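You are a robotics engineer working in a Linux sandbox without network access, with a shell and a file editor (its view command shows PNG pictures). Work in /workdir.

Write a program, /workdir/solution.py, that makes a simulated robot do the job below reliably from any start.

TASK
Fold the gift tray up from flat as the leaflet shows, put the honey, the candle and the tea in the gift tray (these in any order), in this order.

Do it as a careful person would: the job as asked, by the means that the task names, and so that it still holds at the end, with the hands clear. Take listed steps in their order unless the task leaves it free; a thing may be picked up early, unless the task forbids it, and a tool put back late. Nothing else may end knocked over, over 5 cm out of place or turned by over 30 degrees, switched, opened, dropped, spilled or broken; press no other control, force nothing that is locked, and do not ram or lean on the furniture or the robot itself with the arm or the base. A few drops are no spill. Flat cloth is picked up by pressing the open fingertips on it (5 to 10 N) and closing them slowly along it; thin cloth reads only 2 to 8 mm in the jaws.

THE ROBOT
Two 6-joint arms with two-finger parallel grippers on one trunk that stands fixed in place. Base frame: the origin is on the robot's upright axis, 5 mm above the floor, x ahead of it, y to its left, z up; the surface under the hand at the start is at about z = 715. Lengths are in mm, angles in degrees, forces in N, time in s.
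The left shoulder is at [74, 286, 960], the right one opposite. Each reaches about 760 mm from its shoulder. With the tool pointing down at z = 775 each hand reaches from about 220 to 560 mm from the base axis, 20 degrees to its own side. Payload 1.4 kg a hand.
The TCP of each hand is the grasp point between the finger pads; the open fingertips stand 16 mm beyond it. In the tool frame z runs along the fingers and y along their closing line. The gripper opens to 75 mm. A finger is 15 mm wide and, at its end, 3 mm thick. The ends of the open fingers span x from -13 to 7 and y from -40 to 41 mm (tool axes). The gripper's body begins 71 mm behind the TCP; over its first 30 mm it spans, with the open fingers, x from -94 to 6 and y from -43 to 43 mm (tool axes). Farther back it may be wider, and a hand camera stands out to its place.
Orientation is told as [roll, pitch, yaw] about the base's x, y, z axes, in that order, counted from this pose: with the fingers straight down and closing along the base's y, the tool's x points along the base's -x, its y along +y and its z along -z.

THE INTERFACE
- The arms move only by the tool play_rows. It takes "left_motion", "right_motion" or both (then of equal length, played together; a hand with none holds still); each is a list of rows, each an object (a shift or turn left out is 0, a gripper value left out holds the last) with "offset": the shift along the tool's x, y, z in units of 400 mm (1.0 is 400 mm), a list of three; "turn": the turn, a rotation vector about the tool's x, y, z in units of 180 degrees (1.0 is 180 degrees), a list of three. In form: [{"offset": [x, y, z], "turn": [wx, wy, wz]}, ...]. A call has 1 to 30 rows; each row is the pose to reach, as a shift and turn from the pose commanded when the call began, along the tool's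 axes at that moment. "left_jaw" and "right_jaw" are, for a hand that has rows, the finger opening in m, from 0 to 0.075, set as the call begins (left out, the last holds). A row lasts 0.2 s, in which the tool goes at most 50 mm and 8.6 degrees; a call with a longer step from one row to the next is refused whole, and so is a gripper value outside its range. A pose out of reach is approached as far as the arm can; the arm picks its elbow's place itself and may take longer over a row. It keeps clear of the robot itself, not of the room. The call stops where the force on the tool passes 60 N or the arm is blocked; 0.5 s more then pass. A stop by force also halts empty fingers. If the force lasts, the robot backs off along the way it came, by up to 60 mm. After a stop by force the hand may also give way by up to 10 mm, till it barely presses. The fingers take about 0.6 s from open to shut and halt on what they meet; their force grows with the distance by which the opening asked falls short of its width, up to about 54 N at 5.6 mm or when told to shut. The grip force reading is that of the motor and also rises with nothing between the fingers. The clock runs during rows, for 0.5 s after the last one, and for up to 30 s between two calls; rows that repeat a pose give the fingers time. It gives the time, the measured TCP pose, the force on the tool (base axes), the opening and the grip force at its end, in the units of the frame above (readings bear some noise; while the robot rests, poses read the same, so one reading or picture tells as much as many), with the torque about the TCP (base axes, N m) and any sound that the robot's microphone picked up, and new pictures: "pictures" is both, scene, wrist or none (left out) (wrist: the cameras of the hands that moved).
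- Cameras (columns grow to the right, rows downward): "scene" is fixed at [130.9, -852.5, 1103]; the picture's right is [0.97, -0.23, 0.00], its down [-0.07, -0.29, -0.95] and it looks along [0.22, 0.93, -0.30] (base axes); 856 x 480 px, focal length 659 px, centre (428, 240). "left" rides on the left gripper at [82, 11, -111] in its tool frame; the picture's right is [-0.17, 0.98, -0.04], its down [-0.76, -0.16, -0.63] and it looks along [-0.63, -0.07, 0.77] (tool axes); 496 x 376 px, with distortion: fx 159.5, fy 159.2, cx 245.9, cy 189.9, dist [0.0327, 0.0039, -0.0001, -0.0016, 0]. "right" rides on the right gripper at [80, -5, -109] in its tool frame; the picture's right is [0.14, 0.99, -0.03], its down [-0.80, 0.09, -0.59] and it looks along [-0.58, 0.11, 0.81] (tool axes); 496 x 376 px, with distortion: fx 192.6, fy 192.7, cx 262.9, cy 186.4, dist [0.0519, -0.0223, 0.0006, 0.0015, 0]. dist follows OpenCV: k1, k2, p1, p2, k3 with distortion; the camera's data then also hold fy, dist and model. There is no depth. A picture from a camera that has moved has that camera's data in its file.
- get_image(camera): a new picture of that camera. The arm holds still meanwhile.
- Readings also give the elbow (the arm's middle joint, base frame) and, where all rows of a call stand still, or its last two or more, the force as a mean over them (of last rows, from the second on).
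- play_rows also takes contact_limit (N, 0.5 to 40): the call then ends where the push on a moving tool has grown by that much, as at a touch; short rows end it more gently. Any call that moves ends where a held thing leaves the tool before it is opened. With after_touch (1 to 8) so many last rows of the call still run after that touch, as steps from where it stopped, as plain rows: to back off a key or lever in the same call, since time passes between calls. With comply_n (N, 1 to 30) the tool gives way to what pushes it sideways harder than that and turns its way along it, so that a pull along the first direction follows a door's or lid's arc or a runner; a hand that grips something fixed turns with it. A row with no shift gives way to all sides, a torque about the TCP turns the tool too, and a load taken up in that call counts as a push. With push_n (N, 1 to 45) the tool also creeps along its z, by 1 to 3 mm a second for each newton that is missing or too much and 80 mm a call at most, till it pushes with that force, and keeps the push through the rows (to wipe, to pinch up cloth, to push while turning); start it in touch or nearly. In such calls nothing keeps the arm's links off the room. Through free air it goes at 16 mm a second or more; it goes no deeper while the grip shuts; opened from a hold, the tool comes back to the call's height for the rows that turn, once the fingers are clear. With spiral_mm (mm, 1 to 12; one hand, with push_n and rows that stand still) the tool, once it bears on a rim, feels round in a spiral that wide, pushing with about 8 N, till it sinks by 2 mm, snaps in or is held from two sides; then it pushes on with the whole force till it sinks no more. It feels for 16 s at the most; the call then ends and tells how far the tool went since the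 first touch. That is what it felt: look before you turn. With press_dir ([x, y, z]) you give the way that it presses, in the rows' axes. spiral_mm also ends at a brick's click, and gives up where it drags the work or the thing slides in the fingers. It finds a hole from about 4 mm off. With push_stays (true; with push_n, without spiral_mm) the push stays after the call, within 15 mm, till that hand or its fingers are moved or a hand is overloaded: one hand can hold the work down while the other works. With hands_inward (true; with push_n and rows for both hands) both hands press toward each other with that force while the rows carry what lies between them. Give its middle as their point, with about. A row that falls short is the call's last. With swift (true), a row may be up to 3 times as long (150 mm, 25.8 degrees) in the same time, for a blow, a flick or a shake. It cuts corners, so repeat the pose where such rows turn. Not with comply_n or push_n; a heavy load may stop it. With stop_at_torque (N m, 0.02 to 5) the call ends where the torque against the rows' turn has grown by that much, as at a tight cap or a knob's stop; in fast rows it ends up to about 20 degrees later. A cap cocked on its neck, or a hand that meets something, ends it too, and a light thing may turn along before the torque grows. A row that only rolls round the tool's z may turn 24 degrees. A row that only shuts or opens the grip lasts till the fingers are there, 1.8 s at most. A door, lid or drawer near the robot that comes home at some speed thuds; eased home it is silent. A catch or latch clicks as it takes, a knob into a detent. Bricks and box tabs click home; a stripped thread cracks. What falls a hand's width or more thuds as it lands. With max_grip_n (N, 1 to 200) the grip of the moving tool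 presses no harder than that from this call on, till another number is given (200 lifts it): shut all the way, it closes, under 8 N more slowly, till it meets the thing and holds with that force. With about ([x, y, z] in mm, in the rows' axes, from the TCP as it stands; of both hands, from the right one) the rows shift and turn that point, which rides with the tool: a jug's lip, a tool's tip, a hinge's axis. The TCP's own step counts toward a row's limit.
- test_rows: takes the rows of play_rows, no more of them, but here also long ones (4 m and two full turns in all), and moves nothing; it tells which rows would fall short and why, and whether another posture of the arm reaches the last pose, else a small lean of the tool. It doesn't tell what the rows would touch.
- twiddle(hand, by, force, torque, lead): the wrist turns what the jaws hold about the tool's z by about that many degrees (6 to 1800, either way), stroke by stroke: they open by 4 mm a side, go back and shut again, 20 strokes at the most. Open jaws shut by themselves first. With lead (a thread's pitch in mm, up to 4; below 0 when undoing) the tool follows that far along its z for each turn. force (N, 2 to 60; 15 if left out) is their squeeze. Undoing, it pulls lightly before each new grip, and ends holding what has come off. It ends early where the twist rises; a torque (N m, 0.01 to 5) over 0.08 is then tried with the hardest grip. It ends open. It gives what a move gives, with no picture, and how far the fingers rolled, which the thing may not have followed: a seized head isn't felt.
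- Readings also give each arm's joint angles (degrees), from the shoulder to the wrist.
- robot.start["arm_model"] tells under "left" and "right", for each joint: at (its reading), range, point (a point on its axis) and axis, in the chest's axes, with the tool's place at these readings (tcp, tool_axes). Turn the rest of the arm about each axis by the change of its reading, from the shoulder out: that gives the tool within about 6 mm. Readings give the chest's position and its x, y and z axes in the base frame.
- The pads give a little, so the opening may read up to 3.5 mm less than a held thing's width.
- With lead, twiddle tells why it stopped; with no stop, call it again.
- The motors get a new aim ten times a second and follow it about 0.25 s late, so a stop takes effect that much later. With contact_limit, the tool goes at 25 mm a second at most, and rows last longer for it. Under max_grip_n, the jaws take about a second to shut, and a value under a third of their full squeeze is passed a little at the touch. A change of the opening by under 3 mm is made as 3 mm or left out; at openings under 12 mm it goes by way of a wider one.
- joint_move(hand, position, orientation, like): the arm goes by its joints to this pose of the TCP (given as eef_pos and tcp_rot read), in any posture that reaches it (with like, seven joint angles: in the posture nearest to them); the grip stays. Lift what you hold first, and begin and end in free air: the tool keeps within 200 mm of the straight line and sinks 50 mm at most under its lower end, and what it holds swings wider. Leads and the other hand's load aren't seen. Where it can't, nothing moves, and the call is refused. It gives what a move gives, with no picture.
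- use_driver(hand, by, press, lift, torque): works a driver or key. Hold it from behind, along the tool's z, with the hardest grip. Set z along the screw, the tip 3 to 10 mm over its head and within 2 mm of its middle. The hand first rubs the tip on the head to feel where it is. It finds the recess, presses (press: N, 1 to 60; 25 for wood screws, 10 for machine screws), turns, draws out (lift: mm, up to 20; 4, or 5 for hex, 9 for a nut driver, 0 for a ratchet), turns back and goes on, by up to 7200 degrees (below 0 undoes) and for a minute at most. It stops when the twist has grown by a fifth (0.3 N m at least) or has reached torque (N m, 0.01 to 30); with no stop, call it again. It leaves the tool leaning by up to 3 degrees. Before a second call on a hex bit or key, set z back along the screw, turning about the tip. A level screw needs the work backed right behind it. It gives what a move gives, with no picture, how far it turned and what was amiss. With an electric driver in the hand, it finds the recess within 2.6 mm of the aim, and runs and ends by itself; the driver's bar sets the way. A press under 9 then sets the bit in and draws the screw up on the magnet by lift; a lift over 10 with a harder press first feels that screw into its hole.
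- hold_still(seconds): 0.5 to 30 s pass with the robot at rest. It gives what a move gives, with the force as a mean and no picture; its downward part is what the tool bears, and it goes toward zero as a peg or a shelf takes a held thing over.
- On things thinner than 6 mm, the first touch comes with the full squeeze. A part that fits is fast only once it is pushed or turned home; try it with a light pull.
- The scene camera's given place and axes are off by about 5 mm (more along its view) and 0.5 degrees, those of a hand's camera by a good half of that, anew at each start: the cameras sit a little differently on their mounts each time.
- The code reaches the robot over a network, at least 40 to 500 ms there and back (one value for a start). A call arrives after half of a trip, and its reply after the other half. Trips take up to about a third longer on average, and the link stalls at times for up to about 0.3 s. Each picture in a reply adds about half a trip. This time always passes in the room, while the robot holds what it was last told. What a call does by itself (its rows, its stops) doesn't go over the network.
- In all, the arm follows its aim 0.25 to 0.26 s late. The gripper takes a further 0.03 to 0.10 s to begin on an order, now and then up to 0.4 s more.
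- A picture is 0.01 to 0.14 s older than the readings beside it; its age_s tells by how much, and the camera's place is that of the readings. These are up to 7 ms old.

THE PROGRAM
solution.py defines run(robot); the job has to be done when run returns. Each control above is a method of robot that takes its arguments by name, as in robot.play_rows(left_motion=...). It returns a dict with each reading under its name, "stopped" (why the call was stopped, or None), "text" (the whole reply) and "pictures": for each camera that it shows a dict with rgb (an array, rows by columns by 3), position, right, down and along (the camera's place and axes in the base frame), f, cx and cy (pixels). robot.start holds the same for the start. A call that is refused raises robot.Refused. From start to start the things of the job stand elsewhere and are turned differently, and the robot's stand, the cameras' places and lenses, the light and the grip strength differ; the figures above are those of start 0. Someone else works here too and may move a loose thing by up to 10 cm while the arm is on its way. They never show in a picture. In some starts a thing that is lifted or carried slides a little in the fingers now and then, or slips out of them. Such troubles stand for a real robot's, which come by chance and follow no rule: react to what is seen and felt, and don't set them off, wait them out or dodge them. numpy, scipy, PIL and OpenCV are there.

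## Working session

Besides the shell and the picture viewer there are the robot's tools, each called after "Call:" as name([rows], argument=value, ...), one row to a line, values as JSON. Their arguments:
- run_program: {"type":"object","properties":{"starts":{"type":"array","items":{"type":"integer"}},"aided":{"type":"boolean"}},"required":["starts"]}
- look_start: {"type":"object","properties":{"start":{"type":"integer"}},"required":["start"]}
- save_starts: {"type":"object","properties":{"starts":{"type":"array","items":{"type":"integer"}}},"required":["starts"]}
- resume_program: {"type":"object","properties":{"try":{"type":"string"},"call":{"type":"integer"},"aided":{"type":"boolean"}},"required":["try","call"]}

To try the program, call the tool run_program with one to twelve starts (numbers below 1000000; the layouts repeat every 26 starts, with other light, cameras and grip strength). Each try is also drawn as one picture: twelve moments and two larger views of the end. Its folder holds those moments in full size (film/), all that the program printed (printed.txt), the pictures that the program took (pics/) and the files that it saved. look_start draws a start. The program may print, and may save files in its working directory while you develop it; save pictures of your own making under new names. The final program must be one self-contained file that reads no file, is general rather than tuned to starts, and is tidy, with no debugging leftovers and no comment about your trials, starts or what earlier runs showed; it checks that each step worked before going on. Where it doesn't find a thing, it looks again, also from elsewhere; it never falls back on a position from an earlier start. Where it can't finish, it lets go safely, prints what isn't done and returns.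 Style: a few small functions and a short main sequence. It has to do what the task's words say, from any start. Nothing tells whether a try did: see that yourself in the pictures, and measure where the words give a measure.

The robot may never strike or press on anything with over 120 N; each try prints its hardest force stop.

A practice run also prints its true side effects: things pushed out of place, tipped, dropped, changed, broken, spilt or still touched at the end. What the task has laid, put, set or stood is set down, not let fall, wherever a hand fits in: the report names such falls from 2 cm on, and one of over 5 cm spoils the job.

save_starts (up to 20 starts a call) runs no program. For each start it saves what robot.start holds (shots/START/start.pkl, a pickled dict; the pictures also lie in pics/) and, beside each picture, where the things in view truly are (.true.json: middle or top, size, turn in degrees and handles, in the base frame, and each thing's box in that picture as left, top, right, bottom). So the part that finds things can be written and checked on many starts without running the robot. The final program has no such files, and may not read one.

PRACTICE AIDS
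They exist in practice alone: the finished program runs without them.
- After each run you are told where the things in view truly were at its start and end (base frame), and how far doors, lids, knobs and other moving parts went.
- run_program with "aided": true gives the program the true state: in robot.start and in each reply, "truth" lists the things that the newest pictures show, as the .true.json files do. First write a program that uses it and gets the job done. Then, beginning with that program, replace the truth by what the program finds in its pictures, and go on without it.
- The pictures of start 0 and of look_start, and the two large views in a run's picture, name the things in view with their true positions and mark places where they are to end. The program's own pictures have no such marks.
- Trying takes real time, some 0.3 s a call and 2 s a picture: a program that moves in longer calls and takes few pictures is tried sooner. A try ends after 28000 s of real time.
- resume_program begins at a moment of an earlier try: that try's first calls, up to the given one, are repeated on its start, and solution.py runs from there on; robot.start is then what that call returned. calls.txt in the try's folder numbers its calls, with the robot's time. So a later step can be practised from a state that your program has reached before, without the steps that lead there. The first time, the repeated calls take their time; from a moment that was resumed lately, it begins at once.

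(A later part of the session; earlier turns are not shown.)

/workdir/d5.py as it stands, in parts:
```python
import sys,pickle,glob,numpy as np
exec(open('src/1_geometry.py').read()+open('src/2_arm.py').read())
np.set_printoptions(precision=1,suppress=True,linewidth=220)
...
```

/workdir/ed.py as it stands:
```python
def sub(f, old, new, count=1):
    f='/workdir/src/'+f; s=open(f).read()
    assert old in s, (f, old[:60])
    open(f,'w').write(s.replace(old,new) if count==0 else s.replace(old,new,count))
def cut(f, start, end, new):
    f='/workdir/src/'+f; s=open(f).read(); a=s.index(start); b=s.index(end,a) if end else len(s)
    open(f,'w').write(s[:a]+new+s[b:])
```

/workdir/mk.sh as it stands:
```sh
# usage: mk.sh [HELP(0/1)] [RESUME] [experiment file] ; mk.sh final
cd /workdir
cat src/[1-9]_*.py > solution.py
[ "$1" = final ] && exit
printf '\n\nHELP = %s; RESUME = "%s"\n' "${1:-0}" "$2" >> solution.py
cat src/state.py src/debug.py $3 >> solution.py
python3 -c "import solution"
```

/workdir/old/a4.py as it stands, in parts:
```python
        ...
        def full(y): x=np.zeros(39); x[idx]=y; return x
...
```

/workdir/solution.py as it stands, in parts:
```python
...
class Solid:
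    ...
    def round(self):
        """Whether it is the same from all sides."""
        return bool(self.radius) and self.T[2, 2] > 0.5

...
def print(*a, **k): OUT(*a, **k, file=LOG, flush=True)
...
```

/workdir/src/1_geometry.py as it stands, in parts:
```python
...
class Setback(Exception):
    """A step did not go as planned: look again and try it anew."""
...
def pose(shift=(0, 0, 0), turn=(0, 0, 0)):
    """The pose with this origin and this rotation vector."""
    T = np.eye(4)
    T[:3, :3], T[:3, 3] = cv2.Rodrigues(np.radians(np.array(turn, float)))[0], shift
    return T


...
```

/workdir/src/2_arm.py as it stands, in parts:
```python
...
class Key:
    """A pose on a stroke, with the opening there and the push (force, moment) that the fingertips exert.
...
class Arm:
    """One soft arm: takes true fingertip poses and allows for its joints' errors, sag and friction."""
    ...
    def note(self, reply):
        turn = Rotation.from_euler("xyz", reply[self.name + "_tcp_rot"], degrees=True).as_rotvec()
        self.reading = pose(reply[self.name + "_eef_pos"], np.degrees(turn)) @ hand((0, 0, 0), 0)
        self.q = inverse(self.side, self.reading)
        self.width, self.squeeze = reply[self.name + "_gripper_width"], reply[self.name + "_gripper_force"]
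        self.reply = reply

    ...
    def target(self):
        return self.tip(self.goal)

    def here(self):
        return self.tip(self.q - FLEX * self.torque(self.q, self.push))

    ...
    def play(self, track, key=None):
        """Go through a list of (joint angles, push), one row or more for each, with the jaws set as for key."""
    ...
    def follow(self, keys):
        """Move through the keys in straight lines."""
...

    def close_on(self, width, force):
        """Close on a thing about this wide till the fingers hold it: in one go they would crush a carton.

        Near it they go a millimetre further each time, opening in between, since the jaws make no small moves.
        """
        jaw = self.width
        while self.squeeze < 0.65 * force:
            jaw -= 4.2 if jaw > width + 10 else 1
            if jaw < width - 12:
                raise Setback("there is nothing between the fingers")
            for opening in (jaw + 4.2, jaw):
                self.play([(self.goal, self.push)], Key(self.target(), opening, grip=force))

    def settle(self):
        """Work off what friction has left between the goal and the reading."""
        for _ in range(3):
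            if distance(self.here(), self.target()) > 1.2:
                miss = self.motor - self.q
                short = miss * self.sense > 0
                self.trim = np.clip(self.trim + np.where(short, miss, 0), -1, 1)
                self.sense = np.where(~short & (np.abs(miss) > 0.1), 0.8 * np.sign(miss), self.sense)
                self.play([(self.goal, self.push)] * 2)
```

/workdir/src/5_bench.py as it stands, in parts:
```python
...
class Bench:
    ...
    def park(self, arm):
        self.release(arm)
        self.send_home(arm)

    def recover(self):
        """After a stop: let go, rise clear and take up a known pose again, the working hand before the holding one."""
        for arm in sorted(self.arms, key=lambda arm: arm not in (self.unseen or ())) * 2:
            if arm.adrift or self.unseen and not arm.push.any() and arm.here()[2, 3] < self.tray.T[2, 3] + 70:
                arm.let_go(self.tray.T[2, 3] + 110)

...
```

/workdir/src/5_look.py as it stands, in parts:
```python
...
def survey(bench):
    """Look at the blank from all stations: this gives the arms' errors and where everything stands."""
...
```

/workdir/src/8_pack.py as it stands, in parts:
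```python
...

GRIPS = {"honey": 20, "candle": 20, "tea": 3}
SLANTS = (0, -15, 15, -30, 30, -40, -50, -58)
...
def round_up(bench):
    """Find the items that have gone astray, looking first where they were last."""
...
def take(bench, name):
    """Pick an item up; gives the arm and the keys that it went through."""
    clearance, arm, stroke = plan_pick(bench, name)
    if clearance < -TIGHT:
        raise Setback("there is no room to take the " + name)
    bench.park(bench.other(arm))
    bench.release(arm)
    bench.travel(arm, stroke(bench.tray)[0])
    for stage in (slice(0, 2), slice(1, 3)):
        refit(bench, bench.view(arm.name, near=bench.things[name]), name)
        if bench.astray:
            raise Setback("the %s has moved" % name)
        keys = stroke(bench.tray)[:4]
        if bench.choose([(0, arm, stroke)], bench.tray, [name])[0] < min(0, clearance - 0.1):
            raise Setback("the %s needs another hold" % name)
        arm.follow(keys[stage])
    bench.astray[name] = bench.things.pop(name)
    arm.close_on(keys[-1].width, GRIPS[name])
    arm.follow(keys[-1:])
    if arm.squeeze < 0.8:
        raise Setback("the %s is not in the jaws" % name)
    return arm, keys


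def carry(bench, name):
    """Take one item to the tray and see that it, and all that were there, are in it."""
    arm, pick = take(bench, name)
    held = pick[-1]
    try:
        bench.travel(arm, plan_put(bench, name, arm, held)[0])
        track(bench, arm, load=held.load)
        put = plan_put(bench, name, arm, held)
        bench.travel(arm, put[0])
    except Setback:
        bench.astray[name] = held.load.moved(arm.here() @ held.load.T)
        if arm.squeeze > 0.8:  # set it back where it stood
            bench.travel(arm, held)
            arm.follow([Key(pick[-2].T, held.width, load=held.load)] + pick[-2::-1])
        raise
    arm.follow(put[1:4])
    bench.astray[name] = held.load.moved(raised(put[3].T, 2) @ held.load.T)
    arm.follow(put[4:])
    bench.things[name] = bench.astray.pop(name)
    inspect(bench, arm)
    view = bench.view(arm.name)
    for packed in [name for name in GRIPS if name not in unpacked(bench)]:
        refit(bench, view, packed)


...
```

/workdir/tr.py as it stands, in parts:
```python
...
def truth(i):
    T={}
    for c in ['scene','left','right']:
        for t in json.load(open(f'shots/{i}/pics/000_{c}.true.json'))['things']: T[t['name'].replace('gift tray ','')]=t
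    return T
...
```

```bash
cd /workdir; for d in runs/125_*; do echo $d; grep -E "GRIP|TEXT|Trying" $d/log.txt | cut -c1-200; done
```

```text
runs/125_start18
Trying the tea has moved
GRIP est 40.0 w 41.2 g 2.4 then 41.2 2.4 true [57.0, 42.0, 78.0] z -5.9
GRIP est 40.0 w 41.2 g 2.1 then 41.2 2.0 true [57.0, 42.0, 78.0] z -7.8
GRIP est 40.0 w 40.9 g 3.3 then 40.9 3.1 true [57.0, 42.0, 78.0] z -7.3
GRIP est 40.0 w 40.7 g 4.3 then 40.7 4.6 true [57.0, 42.0, 78.0] z -6.9
#287 TEXT heard: crack
#287 TEXT stopped in row 1 (right hand): the held thing left the tool; the commanded pose is now the measured one
GRIP 41.2:41.4/1.2 40.2:40.0/0.0 CRACK
runs/125_start54
GRIP est 40.1 w 42.8 g 3.4 then 42.8 3.0 true [59.0, 43.0, 79.0] z -7.9
GRIP est 40.1 w 42.2 g 8.1 then 42.2 7.6 true [59.0, 43.0, 79.0] z -7.5
GRIP est 40.1 w 39.3 g 39.8 then 39.3 39.4 true [59.0, 43.0, 79.0] z -9.2
GRIP est 40.1 w 42.0 g 1.2 then 42.0 1.1 true [59.0, 43.0, 79.0] z -6.3
GRIP est 40.1 w 41.4 g 2.8 then 41.4 3.2 true [59.0, 43.0, 79.0] z -7.5
#302 TEXT stopped in row 1 (right hand): the held thing left the tool; the commanded pose is now the measured one
GRIP 42.4:42.4/0.3 41.4:41.6/1.3 40.4:38.6/42.5 39.4:40.5/5.8 38.4:40.1/9.1 37.4:39.7/14.2 36.4:39.3/19.9 35.4:39.1/25.9 34.4:38.2/25.7 33.4:37.8/32.0
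runs/125_start67
GRIP est 39.7 w 36.7 g 4.0 then 36.7 4.9 true [52.0, 38.0, 70.0] z -6.5
GRIP est 39.7 w 36.7 g 3.6 then 36.7 3.5 true [52.0, 38.0, 70.0] z -8.7
GRIP est 39.7 w 36.4 g 4.5 then 36.4 4.5 true [52.0, 38.0, 70.0] z -8.9
GRIP est 39.7 w 37.2 g 3.1 then 37.2 3.0 true [52.0, 38.0, 70.0] z -7.8
GRIP est 39.7 w 36.4 g 5.9 then 36.4 5.8 true [52.0, 38.0, 70.0] z -10.6
#360 TEXT stopped in row 1 (right hand): the held thing left the tool; the commanded pose is now the measured one
#362 TEXT heard: crack
#362 TEXT stopped in row 1 (right hand): the held thing left the tool; the commanded pose is now the measured one
GRIP 37.1:37.2/1.2 36.1:35.4/7.3 35.1:35.1/0.0 CRACK
runs/125_start7
GRIP est 40.0 w 39.8 g 3.1 then 39.8 3.4 true [56.0, 41.0, 73.0] z 2.0
#130 TEXT stopped in row 1 (right hand): the held thing left the tool; the commanded pose is now the measured one
GRIP est 40.0 w 37.8 g 7.8 then 37.8 7.6 true [56.0, 41.0, 73.0] z -1.3
GRIP est 40.0 w 37.8 g 7.7 then 37.8 7.4 true [56.0, 41.0, 73.0] z 0.5
GRIP est 40.0 w 38.5 g 3.4 then 38.5 3.6 true [56.0, 41.0, 73.0] z 2.9
GRIP est 40.0 w 38.3 g 5.1 then 38.3 4.9 true [56.0, 41.0, 73.0] z -1.9
#339 TEXT stopped in row 1 (right hand): the held thing left the tool; the commanded pose is now the measured one
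#347 TEXT heard: crack
GRIP 39.8:39.7/0.0 38.8:39.0/1.5 37.8:42.2/0.2 36.8:37.4/2.3 35.8:36.7/6.2 34.8:36.2/8.7 33.8:35.2/9.3 CRACK
```

```bash
cd /workdir && ls -d runs/06[6-9]* runs/07[0-5]*; for d in runs/06[7-9]_start7 runs/07[0-4]_start7; do [ -d $d ] || continue; echo == $d; grep -E "^GRIPS" $d/solution.py; sed -n '/def experiment/,$p' $d/solution.py | head -12 | cut -c1-200; grep -E "crack|GRIP|JAW" $d/log.txt | head -5; done; grep -B14 -m1 "w 39.3 g 39.8" runs/125_start54/log.txt | sed -E 's/ \([-0-9,]+\).*//' | cut -c1-100; python3 - <<'EOF'
import re
L=[l.split() for l in open('/workdir/runs/125_start54/calls.txt') if l[0].isdigit()]
t={int(l[0]):float(l[1]) for l in L}
print([(n,round(t[n]-t[n-1],1)) for n in range(296,317)])
EOF
```

```text
runs/066_start2
runs/066_start3
runs/066_start4
runs/066_start5
runs/066_start6
runs/066_start7
runs/067_start7
runs/068_start7
runs/069_start2
runs/070_start2
runs/071_start2
runs/072_start2
runs/073_start2
runs/074_start4
runs/075_start10
runs/075_start11
runs/075_start12
runs/075_start13
runs/075_start8
runs/075_start9
== runs/067_start7
GRIPS = {"honey": 22, "candle": 16, "tea": 2.5}
def experiment(b):
    c, arm, stroke = plan_pick(b, 'tea'); print('plan', c, stroke.args[1:], b.robot.truth['tea'])
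    b.park(b.other(arm)); b.travel(arm, stroke(b.tray)[0]); refit(b, b.view(arm.name, near=b.things['tea']), 'tea')
    keys = stroke(b.tray); arm.follow(keys[:3]); T = keys[2].T; rng = np.random.default_rng(1)
    def jaw(w, g, n):
        r = b.robot.play_rows(**{arm.name + '_motion': [{}] * n, arm.name + '_jaw': w / 1000, 'max_grip_n': g}); arm.note(r)
        if 'crack' in r['text']: print('X CRACK', w, g, arm.width); raise RuntimeError('crack')
        return '%.1f>%.1f/%.1f' % (w, arm.width, r[arm.name + '_gripper_force'])
    for i in range(5):
        w = 46 + 3.2 * i / 5; out = [jaw(w, 200, 2)]
        while arm.width < w + 1 and w > 25: w -= 3.2; out.append(jaw(w, 2.5, 2))
        print('X C', *out)
== runs/068_start7
GRIPS = {"honey": 22, "candle": 16, "tea": 2.5}
def experiment(b):
    c, arm, stroke = plan_pick(b, 'tea'); print('plan', c, stroke.args[1:], b.robot.truth['tea'])
    b.park(b.other(arm)); b.travel(arm, stroke(b.tray)[0]); refit(b, b.view(arm.name, near=b.things['tea']), 'tea')
    b.things['tea'] = true_item(b.robot.truth, 'tea'); b.things['tea'].T = GAUGE @ b.things['tea'].T; keys = stroke(b.tray); arm.follow(keys[:3]); T = keys[2].T; rng = np.random.default_rng(1)
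    def jaw(w, g, n):
        r = b.robot.play_rows(**{arm.name + '_motion': [{}] * n, arm.name + '_jaw': w / 1000, 'max_grip_n': g}); arm.note(r)
        if 'crack' in r['text']: print('X CRACK', w, g, arm.width); raise RuntimeError('crack')
        return '%.1f>%.1f/%.1f' % (w, arm.width, r[arm.name + '_gripper_force'])
    for i in range(5):
        w = 46 + 3.2 * i / 5; out = [jaw(w, 200, 2)]
        while arm.width < w + 1 and w > 25: w -= 3.2; out.append(jaw(w, 2.5, 2))
        print('X C', *out)
#79 TEXT heard: crack
    if 'crack' in r['text']: print('X CRACK', w, g, arm.width); raise RuntimeError('crack')
RuntimeError: crack
   .153 r [ -22 -297   44] err [1 0 1] F [ 0  0 -2] w 52.1 g 0.1
   .154 r [ -22 -297   44] err [1 0 1] F [ 0  1 -2] w 48.1 g 0.1
   .155 r [ -22 -297   44] err [1 0 1] F [ 0  0 -2] w 50.9 g 0.1
   .156 r [ -22 -297   44] err [1 0 1] F [ 0  1 -1] w 45.0 g 0.0
   .157 r [ -22 -297   44] err [1 0 1] F [ 0  1 -1] w 50.9 g 0.1
   .158 r [ -22 -297   44] err [1 0 1] F [-1  0 -1] w 44.1 g 0.1
   .159 r [ -22 -297   44] err [1 0 1] F [ 0  0 -1] w 49.0 g 0.0
   .160 r [ -22 -297   44] err [1 0 1] F [ 1  0 -1] w 45.0 g 0.0
   .161 r [ -22 -297   44] err [1 0 1] F [ 0  1 -1] w 48.1 g 0.1
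   .162 r [ -22 -297   44] err [1 0 1] F [ 0  0 -1] w 44.1 g 0.0
   .163 r [ -22 -297   44] err [1 0 1] F [ 0  0 -2] w 46.9 g 0.0
   .164 r [ -22 -297   44] err [1 0 1] F [1 1 0] w 43.1 g 0.4
   .165 r [ -22 -297   44] err [1 0 1] F [ 1 -1 -2] w 46.2 g 0.1
   .166 r [ -21 -297   44] err [1 0 1] F [ 1  1 -1] w 39.3 g 39.5
   .167 r [ -23 -297  129] err [ 0 -1  1] F [ 0 -1 -2] w 39.3 g 39.8
[(296, 2.6), (297, 2.0), (298, 0.9), (299, 1.5), (300, 0.9), (301, 1.4), (302, 1.4), (303, 1.1), (304, 1.0), (305, 1.4), (306, 1.2), (307, 1.0), (308, 0.9), (309, 0.9), (310, 1.5), (311, 1.5), (312, 1.1), (313, 1.4), (314, 1.4), (315, 1.5), (316, 0.9)]
```

```bash
cd /workdir && grep -h "^X" runs/067_start7/log.txt runs/068_start7/log.txt | cut -c1-220; sed -n '/def experiment/,$p' runs/068_start7/solution.py | tail -n +13 | cut -c1-200
```

```text
X C 46.0>46.3/0.0 42.8>43.3/0.0 39.6>39.8/2.5 36.4>39.8/2.8
X C 46.6>46.9/0.0 43.4>43.9/0.0 40.2>40.9/0.0 37.0>37.4/1.3 33.8>37.0/5.4
X C 47.3>47.0/0.1 44.1>43.0/0.1 40.9>40.0/0.0 37.7>37.4/2.8 34.5>37.4/2.6
X C 47.9>47.5/0.2 44.7>43.4/0.1 41.5>40.6/0.2 38.3>37.8/1.7 35.1>37.8/1.6
X C 48.6>48.8/0.1 45.4>44.8/0.0 42.2>41.8/0.1 39.0>38.8/0.0 35.8>37.0/5.9
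X 1 0.0>38.0/1.0 4.1 0.0>38.0/0.5
X CRACK 0 1 30.6
    for g in (1, 2.5):
        for i in range(12):
            jaw(rng.uniform(60, 75), 200, 2); t = b.robot.time; print('X', g, jaw(0, g, 7), '%.1f' % (b.robot.time - t), jaw(0, g, 1))
```

```bash
cd /workdir && cat > dev/exp_jaw.py <<'EOF'
def experiment(b):
    b.recover(); survey(b); rng = np.random.default_rng(1); R = []
    def jaw(arm, tag, w, g, n=1):
        w0, t0 = arm.width, b.robot.time
        r = b.robot.robot.play_rows(**{arm.name + '_motion': [{}] * n, arm.name + '_jaw': float(w) / 1000, 'max_grip_n': g}); arm.note(r); b.robot.time = r['time']
        R.append((tag, w0, w, g, n, arm.width, arm.squeeze, bool(r['stopped']), 'crack' in r['text'], r['time'] - t0))
    a = b.arms[1]; b.park(a)
    for i in range(160):
        jaw(a, 'open', rng.uniform(55, 65), 200); jaw(a, 'free', a.width - rng.uniform(0.5, 10), (3, 200)[i % 2])
    def close_on(s, width, force):
        for i in range(400):
            jaw(s, 'open', rng.uniform(45, 49), 200); jaw(s, 'hit', 43 - rng.uniform(0, 6), (3, 200, 1.5, 3)[i % 4], (1, 1, 1, 3)[i % 4])
        pickle.dump(R, open('jaw.pkl', 'wb')); jaw(s, 'open', 70, 200)
        raise Setback('over')
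    Arm.close_on = close_on
    with suppress(Setback): take(b, 'tea')
EOF
sh mk.sh 0 "" dev/exp_jaw.py
```

```text
(no output)
```

Call:
run_program(starts=[54], aided=true)

```text
start 54: the program ran to its end; ended at 1445 s after 1173 calls; force stops 0; side effects: gift tea broken; picture: runs/126_start54/film.png
truly, at the start (base frame, mm): gift tray middle [343.0, -14.0, 728.0], turned -92.0 degrees; honey middle [445.0, 285.0, 755.0], turned 118.0 degrees; gift tray inside top [347.0, -14.0, 729.0], turned -92.0 degrees; candle middle [506.0, -313.0, 760.0], turned -24.0 degrees; tea middle [322.0, -303.0, 766.0], turned -93.0 degrees; gift tray left front ear middle [255.0, 118.0, 728.0], turned to 0.0 degrees (shut 90.0, open 0.0); gift tray front wall middle [250.0, -11.0, 728.0], turned to 0.0 degrees (shut 90.0, open 0.0); gift tray left outer wall middle [347.0, 116.0, 728.0], turned to 0.0 degrees (shut 90.0, open 0.0); gift tray left wall top middle [347.0, 146.0, 728.0], turned to 0.0 degrees (shut 90.0, open 0.0); gift tray left inner wall middle [348.0, 175.0, 728.0], turned to 0.0 degrees (shut 90.0, open 0.0); gift tray left back ear middle [438.0, 113.0, 728.0], turned to 0.0 degrees (shut 90.0, open 0.0); gift tray back wall middle [436.0, -17.0, 728.0], turned to 0.0 degrees (shut 90.0, open 0.0); gift tray right inner wall middle [338.0, -203.0, 728.0], turned to 0.0 degrees (shut 90.0, open 0.0); gift tray right wall top middle [339.0, -174.0, 728.0], turned to 0.0 degrees (shut 90.0, open 0.0); gift tray right front ear middle [248.0, -141.0, 728.0], turned to 0.0 degrees (shut 90.0, open 0.0); gift tray right outer wall middle [339.0, -144.0, 728.0], turned to 0.0 degrees (shut 90.0, open 0.0)
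truly, at the end (base frame, mm): gift tray middle [343.0, -14.0, 728.0], turned -92.0 degrees; honey middle [445.0, 285.0, 755.0], turned 118.0 degrees; gift tray inside top [347.0, -14.0, 729.0], turned -92.0 degrees; candle middle [506.0, -313.0, 760.0], turned -24.0 degrees; tea middle [321.0, -304.0, 766.0], turned -93.0 degrees; gift tray right inner wall middle [338.0, -203.0, 728.0], turned to 0.0 degrees (shut 90.0, open 0.0); gift tray right wall top middle [339.0, -174.0, 728.0], turned to 0.0 degrees (shut 90.0, open 0.0); gift tray right outer wall middle [339.0, -144.0, 728.0], turned to 0.0 degrees (shut 90.0, open 0.0); gift tray right front ear middle [248.0, -141.0, 728.0], turned to 0.0 degrees (shut 90.0, open 0.0); gift tray right back ear middle [431.0, -146.0, 728.0], turned to 0.0 degrees (shut 90.0, open 0.0); gift tray left inner wall middle [348.0, 175.0, 728.0], turned to 0.0 degrees (shut 90.0, open 0.0); gift tray left wall top middle [347.0, 146.0, 728.0], turned to 0.0 degrees (shut 90.0, open 0.0); gift tray front wall middle [250.0, -11.0, 728.0], turned to 0.0 degrees (shut 90.0, open 0.0); gift tray left front ear middle [255.0, 118.0, 728.0], turned to 0.0 degrees (shut 90.0, open 0.0); gift tray left outer wall middle [347.0, 116.0, 728.0], turned to 0.0 degrees (shut 90.0, open 0.0); gift tray back wall middle [436.0, -17.0, 728.0], turned to 0.0 degrees (shut 90.0, open 0.0)
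truly, parts that move: gift tray left front ear turns from 90 (shut) to 0 (open) degrees: 0 at the start, 0 to 0 on the way, 0 at the end; gift tray front wall turns from 90 (shut) to 0 (open) degrees: 0 at the start, 0 to 0 on the way, 0 at the end; gift tray left outer wall turns from 90 (shut) to 0 (open) degrees: 0 at the start, 0 to 0 on the way, 0 at the end; gift tray left wall top turns from 90 (shut) to 0 (open) degrees: 0 at the start, 0 to 0 on the way, 0 at the end; gift tray left inner wall turns from 90 (shut) to 0 (open) degrees: 0 at the start, 0 to 0 on the way, 0 at the end; gift tray left back ear turns from 90 (shut) to 0 (open) degrees: 0 at the start, 0 to 0 on the way, 0 at the end; gift tray back wall turns from 90 (shut) to 0 (open) degrees: 0 at the start, 0 to 0 on the way, 0 at the end; gift tray right inner wall turns from 90 (shut) to 0 (open) degrees: 0 at the start, 0 to 0 on the way, 0 at the end
END calls 52 time 1444.4 cpu 37
```

```bash
cd /workdir; python3 - <<'EOF'
import pickle,numpy as np,cv2
R=pickle.load(open('runs/126_start54/jaw.pkl','rb'))
def plot(pts,xr,yr,title):
    im=np.full((330,440,3),255,np.uint8); X=lambda x:int(35+395*(x-xr[0])/(xr[1]-xr[0])); Y=lambda y:int(305-285*(y-yr[0])/(yr[1]-yr[0]))
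    for x in range(xr[0],xr[1]+1): cv2.line(im,(X(x),20),(X(x),305),(225,)*3); cv2.putText(im,str(x),(X(x)-6,322),0,.35,0)
    for y in range(yr[0],yr[1]+1,yr[2]): cv2.line(im,(35,Y(y)),(430,Y(y)),(225,)*3); cv2.putText(im,str(y),(5,Y(y)+3),0,.35,0)
    for x,y,s in pts: cv2.circle(im,(X(x),Y(y)),2,(0,0,255) if s else (160,60,0),-1)
    cv2.putText(im,title,(40,13),0,.45,0); return im
A=[plot([(r[1]-r[2],r[1]-r[5],r[7]) for r in R if r[0]=='free' and r[3]==g],(0,10),(0,13,1),'free: asked vs made, g=%s'%g) for g in (3,200)]
A+=[plot([(r[2],r[6],r[7]) for r in R if r[0]=='hit' and r[3]==g and r[4]==n],(37,43),(0,50,5),'hit: asked vs force g=%s n=%d'%(g,n)) for g,n in ((200,1),(3,1),(1.5,1),(3,3))]
cv2.imwrite('/tmp/jaw.png',np.vstack([np.hstack(A[:3]),np.hstack(A[3:])]))
EOF
```

```text
(no output)
```

View /tmp/jaw.png

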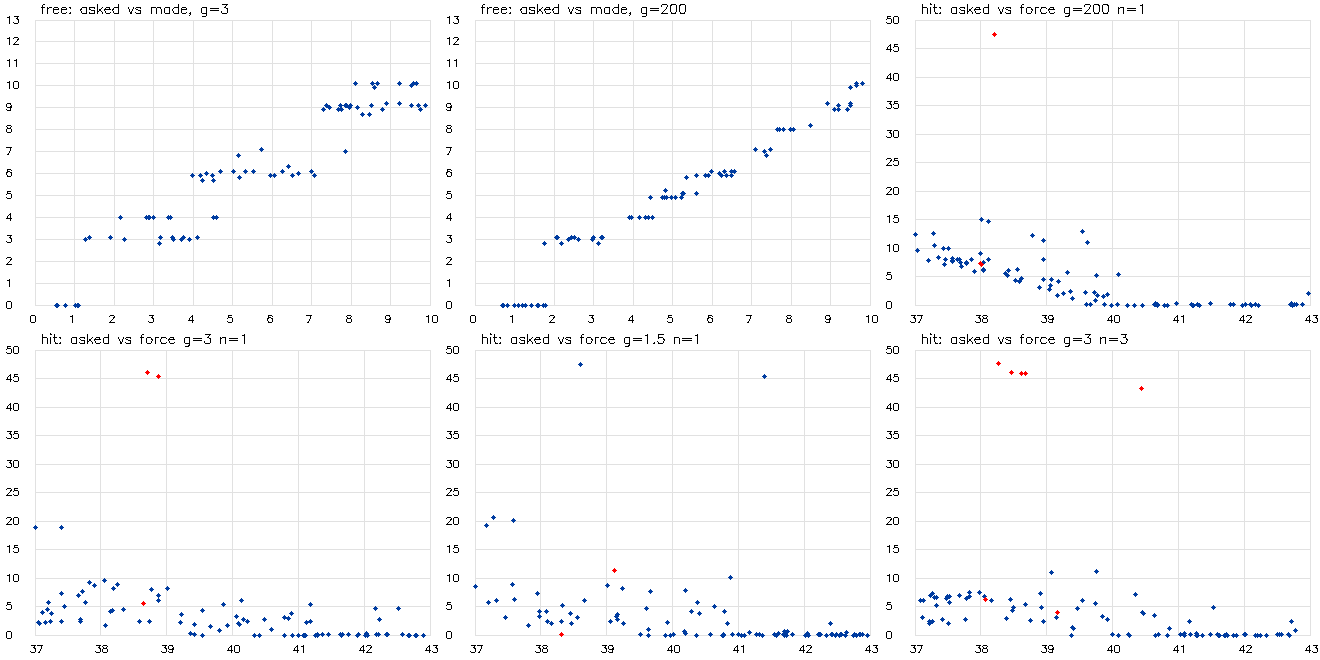

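```bash
cd /workdir && cat > /tmp/e1.py <<'EOF'
from ed import *
cut('2_arm.py','    def close_on(self, width, force):','    def settle(self):','''    def close_on(self, width, force):
        """Close step by step on a thing about this wide till the grip passes force; one go would crush a carton.

        The jaws make no move under 3 mm, so for a light grip they gain a millimetre at a time by opening in between.
        """
        for _ in range(40):
            for change in (3, -4) if force < 5 and self.width < width + 10 else (-3,):
                self.play([(self.goal, self.push)], Key(self.target(), self.width + change))
            if self.squeeze > force:
                return
            if self.width < width - 12:
                break
        raise Setback("there is nothing between the fingers")

    def holds(self):
        """Whether a thing is in the jaws; a light grip takes a few readings to tell from the noise."""
        for _ in range(3):
            if self.squeeze > 0.55:
                return True
            self.play([(self.goal, self.push)])
        return False

''')
sub('8_pack.py','GRIPS = {"honey": 20, "candle": 20, "tea": 3}','GRIPS = {"honey": 13, "candle": 13, "tea": 1.5}')
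sub('8_pack.py','if arm.squeeze < 0.8:','if not arm.holds():')
sub('8_pack.py','if arm.squeeze > 0.8:','if arm.holds():')
EOF
PYTHONPATH=. python3 /tmp/e1.py
cat > dev/exp_tea.py <<'EOF'
def experiment(b):
    b.recover(); survey(b)
    for name in ['tea'] * 4 + ['honey', 'candle']:
        try:
            round_up(b); arm, pick = take(b, name); held = pick[-1]; w, g = arm.width, arm.squeeze
            arm.follow([Key(pose((20, 20, 20), (0, 0, 0)) @ held.T, held.width, load=held.load, speed=150), held])
            out = ['GRIP %s est %.1f w %.1f g %.1f then %.1f %.1f z %.1f' % (name, held.width, w, g, arm.width, arm.squeeze, b.robot.truth[name]['centre'][2] - arm.here()[2, 3])]
            arm.follow([Key(pick[-2].T, held.width, load=held.load)])
            for k in range(7 if name == 'tea' else 2):
                arm.play([(arm.goal, arm.push)], Key(arm.target(), arm.width + 3 + k % 3)); arm.close_on(held.width, GRIPS[name]); out.append('%.1f/%.1f' % (arm.width, arm.squeeze))
            print(*out); arm.follow(pick[-2::-1]); b.things[name] = b.astray.pop(name)
        except Setback as e:
            print('Trying', e); b.recover()
EOF
sh mk.sh 0 "" dev/exp_tea.py
```

```text
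(no output)
```

Call:
run_program(starts=[67,18,54], aided=true)

```text
start 67: the program ran to its end; ended at 820 s after 557 calls; force stops 0; side effects: gift tea broken; gift tea was dropped, not set down; tea was let fall 12 cm into its place; picture: runs/127_start67/film.png
truly, at the start (base frame, mm): gift tray middle [394.0, 14.0, 712.0], turned 54.0 degrees; honey middle [486.0, 307.0, 742.0], turned 12.0 degrees; gift tray inside top [391.0, 17.0, 714.0], turned 54.0 degrees; candle middle [384.0, -331.0, 744.0], turned 59.0 degrees; tea middle [428.0, -244.0, 746.0], turned 23.0 degrees; gift tray left front ear middle [391.0, -145.0, 712.0], turned to 0.0 degrees (shut 90.0, open 0.0); gift tray left inner wall middle [282.0, -138.0, 712.0], turned to 0.0 degrees (shut 90.0, open 0.0); gift tray left wall top middle [299.0, -115.0, 712.0], turned to 0.0 degrees (shut 90.0, open 0.0); gift tray left outer wall middle [317.0, -91.0, 712.0], turned to 0.0 degrees (shut 90.0, open 0.0); gift tray back wall middle [319.0, 69.0, 712.0], turned to 0.0 degrees (shut 90.0, open 0.0); gift tray right back ear middle [396.0, 173.0, 712.0], turned to 0.0 degrees (shut 90.0, open 0.0); gift tray left back ear middle [243.0, -36.0, 712.0], turned to 0.0 degrees (shut 90.0, open 0.0); gift tray front wall middle [469.0, -41.0, 712.0], turned to 0.0 degrees (shut 90.0, open 0.0); gift tray right outer wall middle [471.0, 119.0, 712.0], turned to 0.0 degrees (shut 90.0, open 0.0); gift tray right wall top middle [488.0, 143.0, 712.0], turned to 0.0 degrees (shut 90.0, open 0.0); gift tray right inner wall middle [506.0, 167.0, 712.0], turned to 0.0 degrees (shut 90.0, open 0.0)
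truly, at the end (base frame, mm): gift tray middle [394.0, 14.0, 712.0], turned 54.0 degrees; honey middle [483.0, 306.0, 742.0], turned 10.0 degrees; gift tray inside top [391.0, 17.0, 714.0], turned 54.0 degrees; candle middle [379.0, -330.0, 744.0], turned 60.0 degrees; tea middle [446.0, -247.0, 720.0], turned -32.0 degrees; gift tray left front ear middle [391.0, -145.0, 712.0], turned to 0.0 degrees (shut 90.0, open 0.0); gift tray left inner wall middle [282.0, -138.0, 712.0], turned to 0.0 degrees (shut 90.0, open 0.0); gift tray left wall top middle [299.0, -115.0, 712.0], turned to 0.0 degrees (shut 90.0, open 0.0); gift tray left outer wall middle [317.0, -91.0, 712.0], turned to 0.0 degrees (shut 90.0, open 0.0); gift tray right back ear middle [396.0, 173.0, 712.0], turned to 0.0 degrees (shut 90.0, open 0.0); gift tray front wall middle [469.0, -41.0, 712.0], turned to 0.0 degrees (shut 90.0, open 0.0); gift tray back wall middle [319.0, 69.0, 712.0], turned to 0.0 degrees (shut 90.0, open 0.0); gift tray left back ear middle [243.0, -36.0, 712.0], turned to 0.0 degrees (shut 90.0, open 0.0); gift tray right inner wall middle [506.0, 167.0, 712.0], turned to 0.0 degrees (shut 90.0, open 0.0); gift tray right wall top middle [488.0, 143.0, 712.0], turned to 0.0 degrees (shut 90.0, open 0.0); gift tray right outer wall middle [471.0, 119.0, 712.0], turned to 0.0 degrees (shut 90.0, open 0.0)
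truly, parts that move: gift tray left front ear turns from 90 (shut) to 0 (open) degrees: 0 at the start, 0 to 0 on the way, 0 at the end; gift tray left inner wall turns from 90 (shut) to 0 (open) degrees: 0 at the start, 0 to 0 on the way, 0 at the end; gift tray left wall top turns from 90 (shut) to 0 (open) degrees: 0 at the start, 0 to 0 on the way, 0 at the end; gift tray left outer wall turns from 90 (shut) to 0 (open) degrees: 0 at the start, 0 to 0 on the way, 0 at the end; gift tray back wall turns from 90 (shut) to 0 (open) degrees: 0 at the start, 0 to 0 on the way, 0 at the end; gift tray right back ear turns from 90 (shut) to 0 (open) degrees: 0 at the start, 0 to 0 on the way, 0 at the end; gift tray left back ear turns from 90 (shut) to 0 (open) degrees: 0 at the start, 0 to 0 on the way, 0 at the end; gift tray front wall turns from 90 (shut) to 0 (open) degrees: 0 at the start, 0 to 0 on the way, 0 at the end
Trying there is nothing between the fingers
Trying there is nothing between the fingers
END calls 557 time 819.8 cpu 47

start 18: the program ran to its end; ended at 896 s after 591 calls; force stops 0; side effects: gift tea broken; picture: runs/127_start18/film.png
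truly, at the start (base frame, mm): gift tray middle [455.0, -126.0, 722.0], turned -123.0 degrees; honey middle [360.0, 30.0, 750.0], turned -93.0 degrees; gift tray inside top [458.0, -128.0, 724.0], turned -123.0 degrees; candle middle [347.0, -490.0, 754.0], turned 158.0 degrees; tea middle [337.0, -407.0, 760.0], turned 174.0 degrees; gift tray front wall middle [376.0, -75.0, 722.0], turned to 0.0 degrees (shut 90.0, open 0.0); gift tray left front ear middle [448.0, 33.0, 722.0], turned to 0.0 degrees (shut 90.0, open 0.0); gift tray right front ear middle [307.0, -185.0, 722.0], turned to 0.0 degrees (shut 90.0, open 0.0); gift tray left outer wall middle [525.0, -16.0, 722.0], turned to 0.0 degrees (shut 90.0, open 0.0); gift tray left wall top middle [541.0, 9.0, 722.0], turned to 0.0 degrees (shut 90.0, open 0.0); gift tray right outer wall middle [384.0, -235.0, 722.0], turned to 0.0 degrees (shut 90.0, open 0.0); gift tray left inner wall middle [557.0, 33.0, 722.0], turned to 0.0 degrees (shut 90.0, open 0.0); gift tray right wall top middle [368.0, -260.0, 722.0], turned to 0.0 degrees (shut 90.0, open 0.0); gift tray right inner wall middle [352.0, -285.0, 722.0], turned to 0.0 degrees (shut 90.0, open 0.0); gift tray back wall middle [533.0, -176.0, 722.0], turned to 0.0 degrees (shut 90.0, open 0.0); gift tray left back ear middle [602.0, -67.0, 722.0], turned to 0.0 degrees (shut 90.0, open 0.0)
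truly, at the end (base frame, mm): gift tray middle [455.0, -126.0, 722.0], turned -123.0 degrees; honey middle [359.0, 31.0, 750.0], turned -92.0 degrees; gift tray inside top [458.0, -128.0, 724.0], turned -123.0 degrees; candle middle [348.0, -489.0, 754.0], turned 157.0 degrees; tea middle [334.0, -408.0, 760.0], turned 178.0 degrees; gift tray left front ear middle [448.0, 33.0, 722.0], turned to 0.0 degrees (shut 90.0, open 0.0); gift tray front wall middle [376.0, -75.0, 722.0], turned to 0.0 degrees (shut 90.0, open 0.0); gift tray left outer wall middle [525.0, -16.0, 722.0], turned to 0.0 degrees (shut 90.0, open 0.0); gift tray left wall top middle [541.0, 9.0, 722.0], turned to 0.0 degrees (shut 90.0, open 0.0); gift tray left inner wall middle [557.0, 33.0, 722.0], turned to 0.0 degrees (shut 90.0, open 0.0); gift tray right inner wall middle [352.0, -285.0, 722.0], turned to 0.0 degrees (shut 90.0, open 0.0); gift tray right front ear middle [307.0, -185.0, 722.0], turned to 0.0 degrees (shut 90.0, open 0.0); gift tray right wall top middle [368.0, -260.0, 722.0], turned to 0.0 degrees (shut 90.0, open 0.0); gift tray right outer wall middle [384.0, -235.0, 722.0], turned to 0.0 degrees (shut 90.0, open 0.0); gift tray left back ear middle [602.0, -67.0, 722.0], turned to 0.0 degrees (shut 90.0, open 0.0); gift tray right back ear middle [462.0, -284.0, 722.0], turned to 0.0 degrees (shut 90.0, open 0.0)
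truly, parts that move: gift tray front wall turns from 90 (shut) to 0 (open) degrees: 0 at the start, 0 to 0 on the way, 0 at the end; gift tray left front ear turns from 90 (shut) to 0 (open) degrees: 0 at the start, 0 to 0 on the way, 0 at the end; gift tray right front ear turns from 90 (shut) to 0 (open) degrees: 0 at the start, 0 to 0 on the way, 0 at the end; gift tray left outer wall turns from 90 (shut) to 0 (open) degrees: 0 at the start, 0 to 0 on the way, 0 at the end; gift tray left wall top turns from 90 (shut) to 0 (open) degrees: 0 at the start, 0 to 0 on the way, 0 at the end; gift tray right outer wall turns from 90 (shut) to 0 (open) degrees: 0 at the start, 0 to 0 on the way, 0 at the end; gift tray left inner wall turns from 90 (shut) to 0 (open) degrees: 0 at the start, 0 to 0 on the way, 0 at the end; gift tray right wall top turns from 90 (shut) to 0 (open) degrees: 0 at the start, 0 to 0 on the way, 0 at the end
END calls 591 time 896.2 cpu 32

start 54: the program ran to its end; ended at 790 s after 556 calls; force stops 0; side effects: none; picture: runs/127_start54/film.png
truly, at the start (base frame, mm): gift tray middle [343.0, -14.0, 728.0], turned -92.0 degrees; honey middle [445.0, 285.0, 755.0], turned 118.0 degrees; gift tray inside top [347.0, -14.0, 729.0], turned -92.0 degrees; candle middle [506.0, -313.0, 760.0], turned -24.0 degrees; tea middle [322.0, -303.0, 766.0], turned -93.0 degrees; gift tray left front ear middle [255.0, 118.0, 728.0], turned to 0.0 degrees (shut 90.0, open 0.0); gift tray front wall middle [250.0, -11.0, 728.0], turned to 0.0 degrees (shut 90.0, open 0.0); gift tray left outer wall middle [347.0, 116.0, 728.0], turned to 0.0 degrees (shut 90.0, open 0.0); gift tray left wall top middle [347.0,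 146.0, 728.0], turned to 0.0 degrees (shut 90.0, open 0.0); gift tray left inner wall middle [348.0, 175.0, 728.0], turned to 0.0 degrees (shut 90.0, open 0.0); gift tray left back ear middle [438.0, 113.0, 728.0], turned to 0.0 degrees (shut 90.0, open 0.0); gift tray back wall middle [436.0, -17.0, 728.0], turned to 0.0 degrees (shut 90.0, open 0.0); gift tray right inner wall middle [338.0, -203.0, 728.0], turned to 0.0 degrees (shut 90.0, open 0.0); gift tray right wall top middle [339.0, -174.0, 728.0], turned to 0.0 degrees (shut 90.0, open 0.0); gift tray right front ear middle [248.0, -141.0, 728.0], turned to 0.0 degrees (shut 90.0, open 0.0); gift tray right outer wall middle [339.0, -144.0, 728.0], turned to 0.0 degrees (shut 90.0, open 0.0)
truly, at the end (base frame, mm): gift tray middle [343.0, -14.0, 728.0], turned -92.0 degrees; honey middle [444.0, 287.0, 755.0], turned 118.0 degrees; gift tray inside top [347.0, -14.0, 729.0], turned -92.0 degrees; candle middle [502.0, -313.0, 760.0], turned -23.0 degrees; tea middle [311.0, -301.0, 766.0], turned -92.0 degrees; gift tray right back ear middle [431.0, -146.0, 728.0], turned to 0.0 degrees (shut 90.0, open 0.0); gift tray right inner wall middle [338.0, -203.0, 728.0], turned to 0.0 degrees (shut 90.0, open 0.0); gift tray right wall top middle [339.0, -174.0, 728.0], turned to 0.0 degrees (shut 90.0, open 0.0); gift tray right outer wall middle [339.0, -144.0, 728.0], turned to 0.0 degrees (shut 90.0, open 0.0); gift tray left inner wall middle [348.0, 175.0, 728.0], turned to 0.0 degrees (shut 90.0, open 0.0); gift tray left wall top middle [347.0, 146.0, 728.0], turned to 0.0 degrees (shut 90.0, open 0.0); gift tray left front ear middle [255.0, 118.0, 728.0], turned to 0.0 degrees (shut 90.0, open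 0.0); gift tray left outer wall middle [347.0, 116.0, 728.0], turned to 0.0 degrees (shut 90.0, open 0.0); gift tray back wall middle [436.0, -17.0, 728.0], turned to 0.0 degrees (shut 90.0, open 0.0); gift tray right front ear middle [248.0, -141.0, 728.0], turned to 0.0 degrees (shut 90.0, open 0.0); gift tray left back ear middle [438.0, 113.0, 728.0], turned to 0.0 degrees (shut 90.0, open 0.0)
truly, parts that move: gift tray left front ear turns from 90 (shut) to 0 (open) degrees: 0 at the start, 0 to 0 on the way, 0 at the end; gift tray front wall turns from 90 (shut) to 0 (open) degrees: 0 at the start, 0 to 0 on the way, 0 at the end; gift tray left outer wall turns from 90 (shut) to 0 (open) degrees: 0 at the start, 0 to 0 on the way, 0 at the end; gift tray left wall top turns from 90 (shut) to 0 (open) degrees: 0 at the start, 0 to 0 on the way, 0 at the end; gift tray left inner wall turns from 90 (shut) to 0 (open) degrees: 0 at the start, 0 to 0 on the way, 0 at the end; gift tray left back ear turns from 90 (shut) to 0 (open) degrees: 0 at the start, 0 to 0 on the way, 0 at the end; gift tray back wall turns from 90 (shut) to 0 (open) degrees: 0 at the start, 0 to 0 on the way, 0 at the end; gift tray right inner wall turns from 90 (shut) to 0 (open) degrees: 0 at the start, 0 to 0 on the way, 0 at the end
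END calls 556 time 789.7 cpu 39
```

```bash
cd /workdir; for d in runs/127_*; do echo $d; grep -E "GRIP|TEXT|Trying" $d/log.txt | cut -c1-200; done
```

```text
runs/127_start18
#123 TEXT heard: crack
GRIP tea est 56.9 w 56.6 g 2.9 then 56.6 2.4 z -5.8 56.4/3.5 56.4/2.7 56.8/2.0 52.0/2.6 51.8/3.3 51.8/3.4 51.8/2.9
GRIP tea est 56.9 w 52.2 g 1.7 then 52.2 1.1 z -5.5 52.0/2.4 51.8/2.8 52.2/2.5 52.0/2.4 52.2/1.6 52.7/1.7 52.2/2.0
GRIP tea est 56.9 w 51.8 g 3.2 then 51.8 2.6 z -5.1 51.8/2.9 52.2/1.7 51.8/2.5 52.2/2.1 52.4/1.6 52.0/1.9 51.8/2.9
GRIP tea est 40.0 w 41.4 g 2.8 then 41.4 1.9 z -4.8 41.2/2.6 41.4/2.2 41.2/2.9 41.4/1.6 41.2/2.6 41.4/2.0 41.2/2.8
GRIP honey est 43.3 w 41.6 g 17.5 then 41.6 17.8 z -85.9 41.6/18.4 41.6/19.1
GRIP candle est 44.2 w 47.6 g 14.3 then 47.6 14.9 z -71.9 47.6/18.7 47.6/19.4
runs/127_start54
GRIP tea est 40.1 w 42.6 g 3.4 then 42.6 2.9 z -8.1 42.6/3.9 42.8/2.0 42.6/3.3 42.6/4.0 42.6/4.0 42.6/3.6 42.6/4.0
GRIP tea est 40.1 w 42.6 g 3.9 then 42.6 4.0 z -7.2 42.8/1.9 42.6/3.6 42.6/4.0 42.8/2.1 42.6/3.4 42.6/4.0 42.6/4.1
GRIP tea est 40.1 w 42.8 g 1.8 then 42.8 0.7 z -7.1 42.6/3.4 42.6/4.1 42.6/3.7 42.6/3.7 42.6/3.6 42.6/4.4 42.6/4.2
GRIP tea est 40.1 w 42.9 g 2.1 then 42.9 1.7 z -7.6 42.6/3.7 42.6/3.7 42.6/3.8 42.8/2.4 42.6/3.4 42.8/1.6 42.6/3.8
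GRIP honey est 45.8 w 48.3 g 19.7 then 48.3 19.8 z 0.6 48.1/19.8 48.1/20.8
GRIP candle est 46.3 w 46.9 g 16.6 then 46.9 15.9 z 5.2 46.7/20.1 46.7/22.1
runs/127_start67
GRIP tea est 39.7 w 37.4 g 2.1 then 37.4 1.5 z -7.3 36.9/2.2 37.2/1.7 36.9/2.8 36.9/2.1 36.7/3.5 36.9/1.9 36.7/3.1
#204 TEXT stopped in row 1 (right hand): the held thing left the tool; the commanded pose is now the measured one
#224 TEXT heard: crack
#236 TEXT stopped in row 1 (right hand): the held thing left the tool; the commanded pose is now the measured one
#254 TEXT stopped in row 1 (right hand): the held thing left the tool; the commanded pose is now the measured one
#274 TEXT stopped in row 1 (right hand): the held thing left the tool; the commanded pose is now the measured one
GRIP tea est 39.7 w 35.1 g 8.7 then 35.1 7.6 z -6.2 35.9/3.3 29.1/10.2 30.4/1.8 29.1/11.3 30.4/1.9 29.1/10.3 30.4/1.8
#335 TEXT stopped in row 1 (right hand): the held thing left the tool; the commanded pose is now the measured one
#368 TEXT stopped in row 1 (right hand): the held thing left the tool; the commanded pose is now the measured one
#384 TEXT stopped in row 1 (right hand): the held thing left the tool; the commanded pose is now the measured one
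Trying there is nothing between the fingers
Trying there is nothing between the fingers
#482 TEXT heard: thud
GRIP honey est 44.6 w 45.5 g 26.9 then 45.5 26.5 z -2.1 45.5/26.6 45.8/18.0
GRIP candle est 44.9 w 44.2 g 22.8 then 44.2 22.8 z -7.0 44.2/26.1 44.2/16.9
```

```bash
cd /workdir && cat > lw.sh <<'EOF'
awk -v a=$2 -v b=$3 '{n=$1; gsub(/[.#]/,"",n)} n+0>=a && n+0<=b' runs/$(echo $1 | sed 's/\./_start/')/log.txt | sed -E 's/^ *\.([0-9]+) .* w ([0-9.]+) g ([0-9.]+).*/\2\/\3/; s/.*TEXT stopped.*/STOP/; s/.*crack/CRACK/' | cut -c1-30 | tr '\n' ' '; echo
EOF
sh lw.sh 127.18 84 126; echo; sh lw.sh 127.67 190 240; echo;  sh lw.sh 127.67 84 130; grep -B3 "GRIP honey" runs/127_start18/log.txt | cut -c1-150; grep -E "refit|tea \(|honey \(|candle \(" runs/127_start18/log.txt | cut -c1-120
```

```text
56.6/2.4 56.6/2.7 59.6/0.1 62.6/0.0 58.4/0.0 61.4/0.0 57.5/0.2 60.5/0.2 56.8/1.4 59.8/0.0 56.4/3.5 60.5/0.0 63.5/0.0 59.3/0.1 62.3/0.1 58.4/0.1 61.4/0.0 57.5/0.0 60.5/0.0 56.8/1.3 59.8/0.1 56.4/2.7 61.4/0.2 64.4/0.1 60.5/0.0 63.5/0.0 59.3/0.0 62.3/0.1 58.4/0.1 61.4/0.0 57.5/0.3 60.5/0.0 56.8/2.0 59.8/0.1 62.8/0.0 58.9/0.0 61.9/0.0 57.7/0.0 60.7/0.1 CRACK 57.0/0.0 60.0/0.1 56.1/0.1 59.1/0.2 

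42.6/0.0 45.8/0.1 41.6/0.1 44.7/0.0 40.8/0.0 43.7/0.0 39.8/0.1 42.6/0.1 38.7/0.1 41.6/0.2 37.7/0.0 40.8/0.0 36.9/1.4 40.0/0.0 STOP 35.1/7.8 35.1/7.8 35.1/8.7 35.1/8.5 35.1/7.6 35.1/7.8 38.2/0.1 41.1/0.1 37.2/0.0 40.3/0.0 36.4/1.2 39.5/0.1 35.9/3.3 39.8/0.1 42.9/0.1 39.0/0.1 41.9/0.0 38.0/0.1 40.8/0.1 36.9/0.2 39.8/0.1 CRACK 35.6/0.1 38.5/0.1 34.6/0.1 37.7/0.1 33.5/0.0 36.7/0.1 32.5/0.1 35.6/0.0 31.7/0.1 34.6/0.0 30.7/0.0 33.5/0.0 STOP 29.1/10.2 29.1/10.2 34.1/0.0 36.9/0.2 33.0/0.1 35.9/0.1 

37.4/1.5 37.2/1.1 40.3/0.0 43.4/0.0 39.3/0.6 42.4/0.1 38.2/0.0 41.3/0.0 37.4/0.4 40.6/0.0 36.9/2.2 40.8/0.1 43.9/0.1 39.8/0.1 42.9/0.0 39.0/0.0 41.9/0.0 38.0/0.1 40.8/0.0 37.2/1.7 42.1/0.1 45.0/0.0 41.1/0.0 44.2/0.1 40.0/0.1 43.2/0.1 39.0/0.0 42.1/0.0 38.2/0.1 41.1/0.1 37.2/1.2 40.3/0.1 36.9/2.8 39.8/0.0 42.9/0.1 38.7/0.0 41.9/0.0 37.7/0.0 40.8/0.0 36.9/2.1 41.1/0.1 43.9/0.0 40.0/0.1 42.9/0.1 39.0/0.0 42.1/0.1 38.0/0.1 
   .545 r [ 109 -358   28] err [ 1 -1 -3] F [0 0 1] w 42.8 g 0.0 (455,-126,-33) 
   .546 r [ 109 -358   28] err [ 1 -1 -3] F [-1 -1  1] w 41.9 g 10.8 (455,-126,-33) 
   .547 r [ 109 -358   28] err [ 1 -1 -3] F [1 1 3] w 41.6 g 19.1 (455,-126,-33) 
GRIP honey est 43.3 w 41.6 g 17.5 then 41.6 17.8 z -85.9 41.6/18.4 41.6/19.1
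   honey (360,30,-93) d[  -8.3 -522.3    4. ] size[0.  0.  9.1] r-2.1 yaw0 tilt0
   candle (347,-490,158) d[ 12.3 517.4  -3.7] size[ 0.   0.  -7.5] r0.9 yaw0 tilt0
   tea (337,-407,174) d[ 3.8 -4.6 -0.5] size[-0.1 -2.   0.1] r0.0 yaw1 tilt0
#51 refit True tea (337,-407,174) d[ 7.1 -0.5 -0.5] size[-0.1 -2.   0.1] r0.0 yaw1 tilt0
#54 refit True tea (337,-407,174) d[ 6.3 -1.9 -0.5] size[-0.1 -2.   0.1] r0.0 yaw1 tilt0
#175 refit True tea (337,-406,175) d[ 5.7 -1.4 -0.5] size[-0.1 -2.   0.1] r0.0 yaw1 tilt0
#178 refit True tea (337,-406,175) d[ 5.3 -1.9 -0.5] size[-0.1 -2.   0.1] r0.0 yaw1 tilt0
#290 refit True tea (336,-405,176) d[ 6.5 -1.1 -0.5] size[-0.1 -2.   0.1] r0.0 yaw1 tilt0
#293 refit True tea (336,-405,176) d[ 6.1 -2.2 -0.5] size[-0.1 -2.   0.1] r0.0 yaw1 tilt0
#410 refit True tea (333,-404,177) d[ 3.1 -3.7 -0.5] size[-0.1 -2.   0.1] r0.0 yaw1 tilt0
#413 refit True tea (333,-404,177) d[ 3.2 -3.7 -0.5] size[-0.1 -2.   0.1] r0.0 yaw1 tilt0
#516 refit True honey (360,30,-93) d[  -5.4 -519.5    4. ] size[0.  0.  9.1] r-2.1 yaw0 tilt0
#519 refit True honey (360,30,-93) d[  -4.5 -517.6    4. ] size[0.  0.  9.1] r-2.1 yaw0 tilt0
#557 refit True candle (348,-489,157) d[ 11.9 515.4  -3.7] size[ 0.   0.  -7.5] r0.9 yaw0 tilt0
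#560 refit True candle (348,-489,157) d[ 13.5 515.4  -3.7] size[ 0.   0.  -7.5] r0.9 yaw0 tilt0
```

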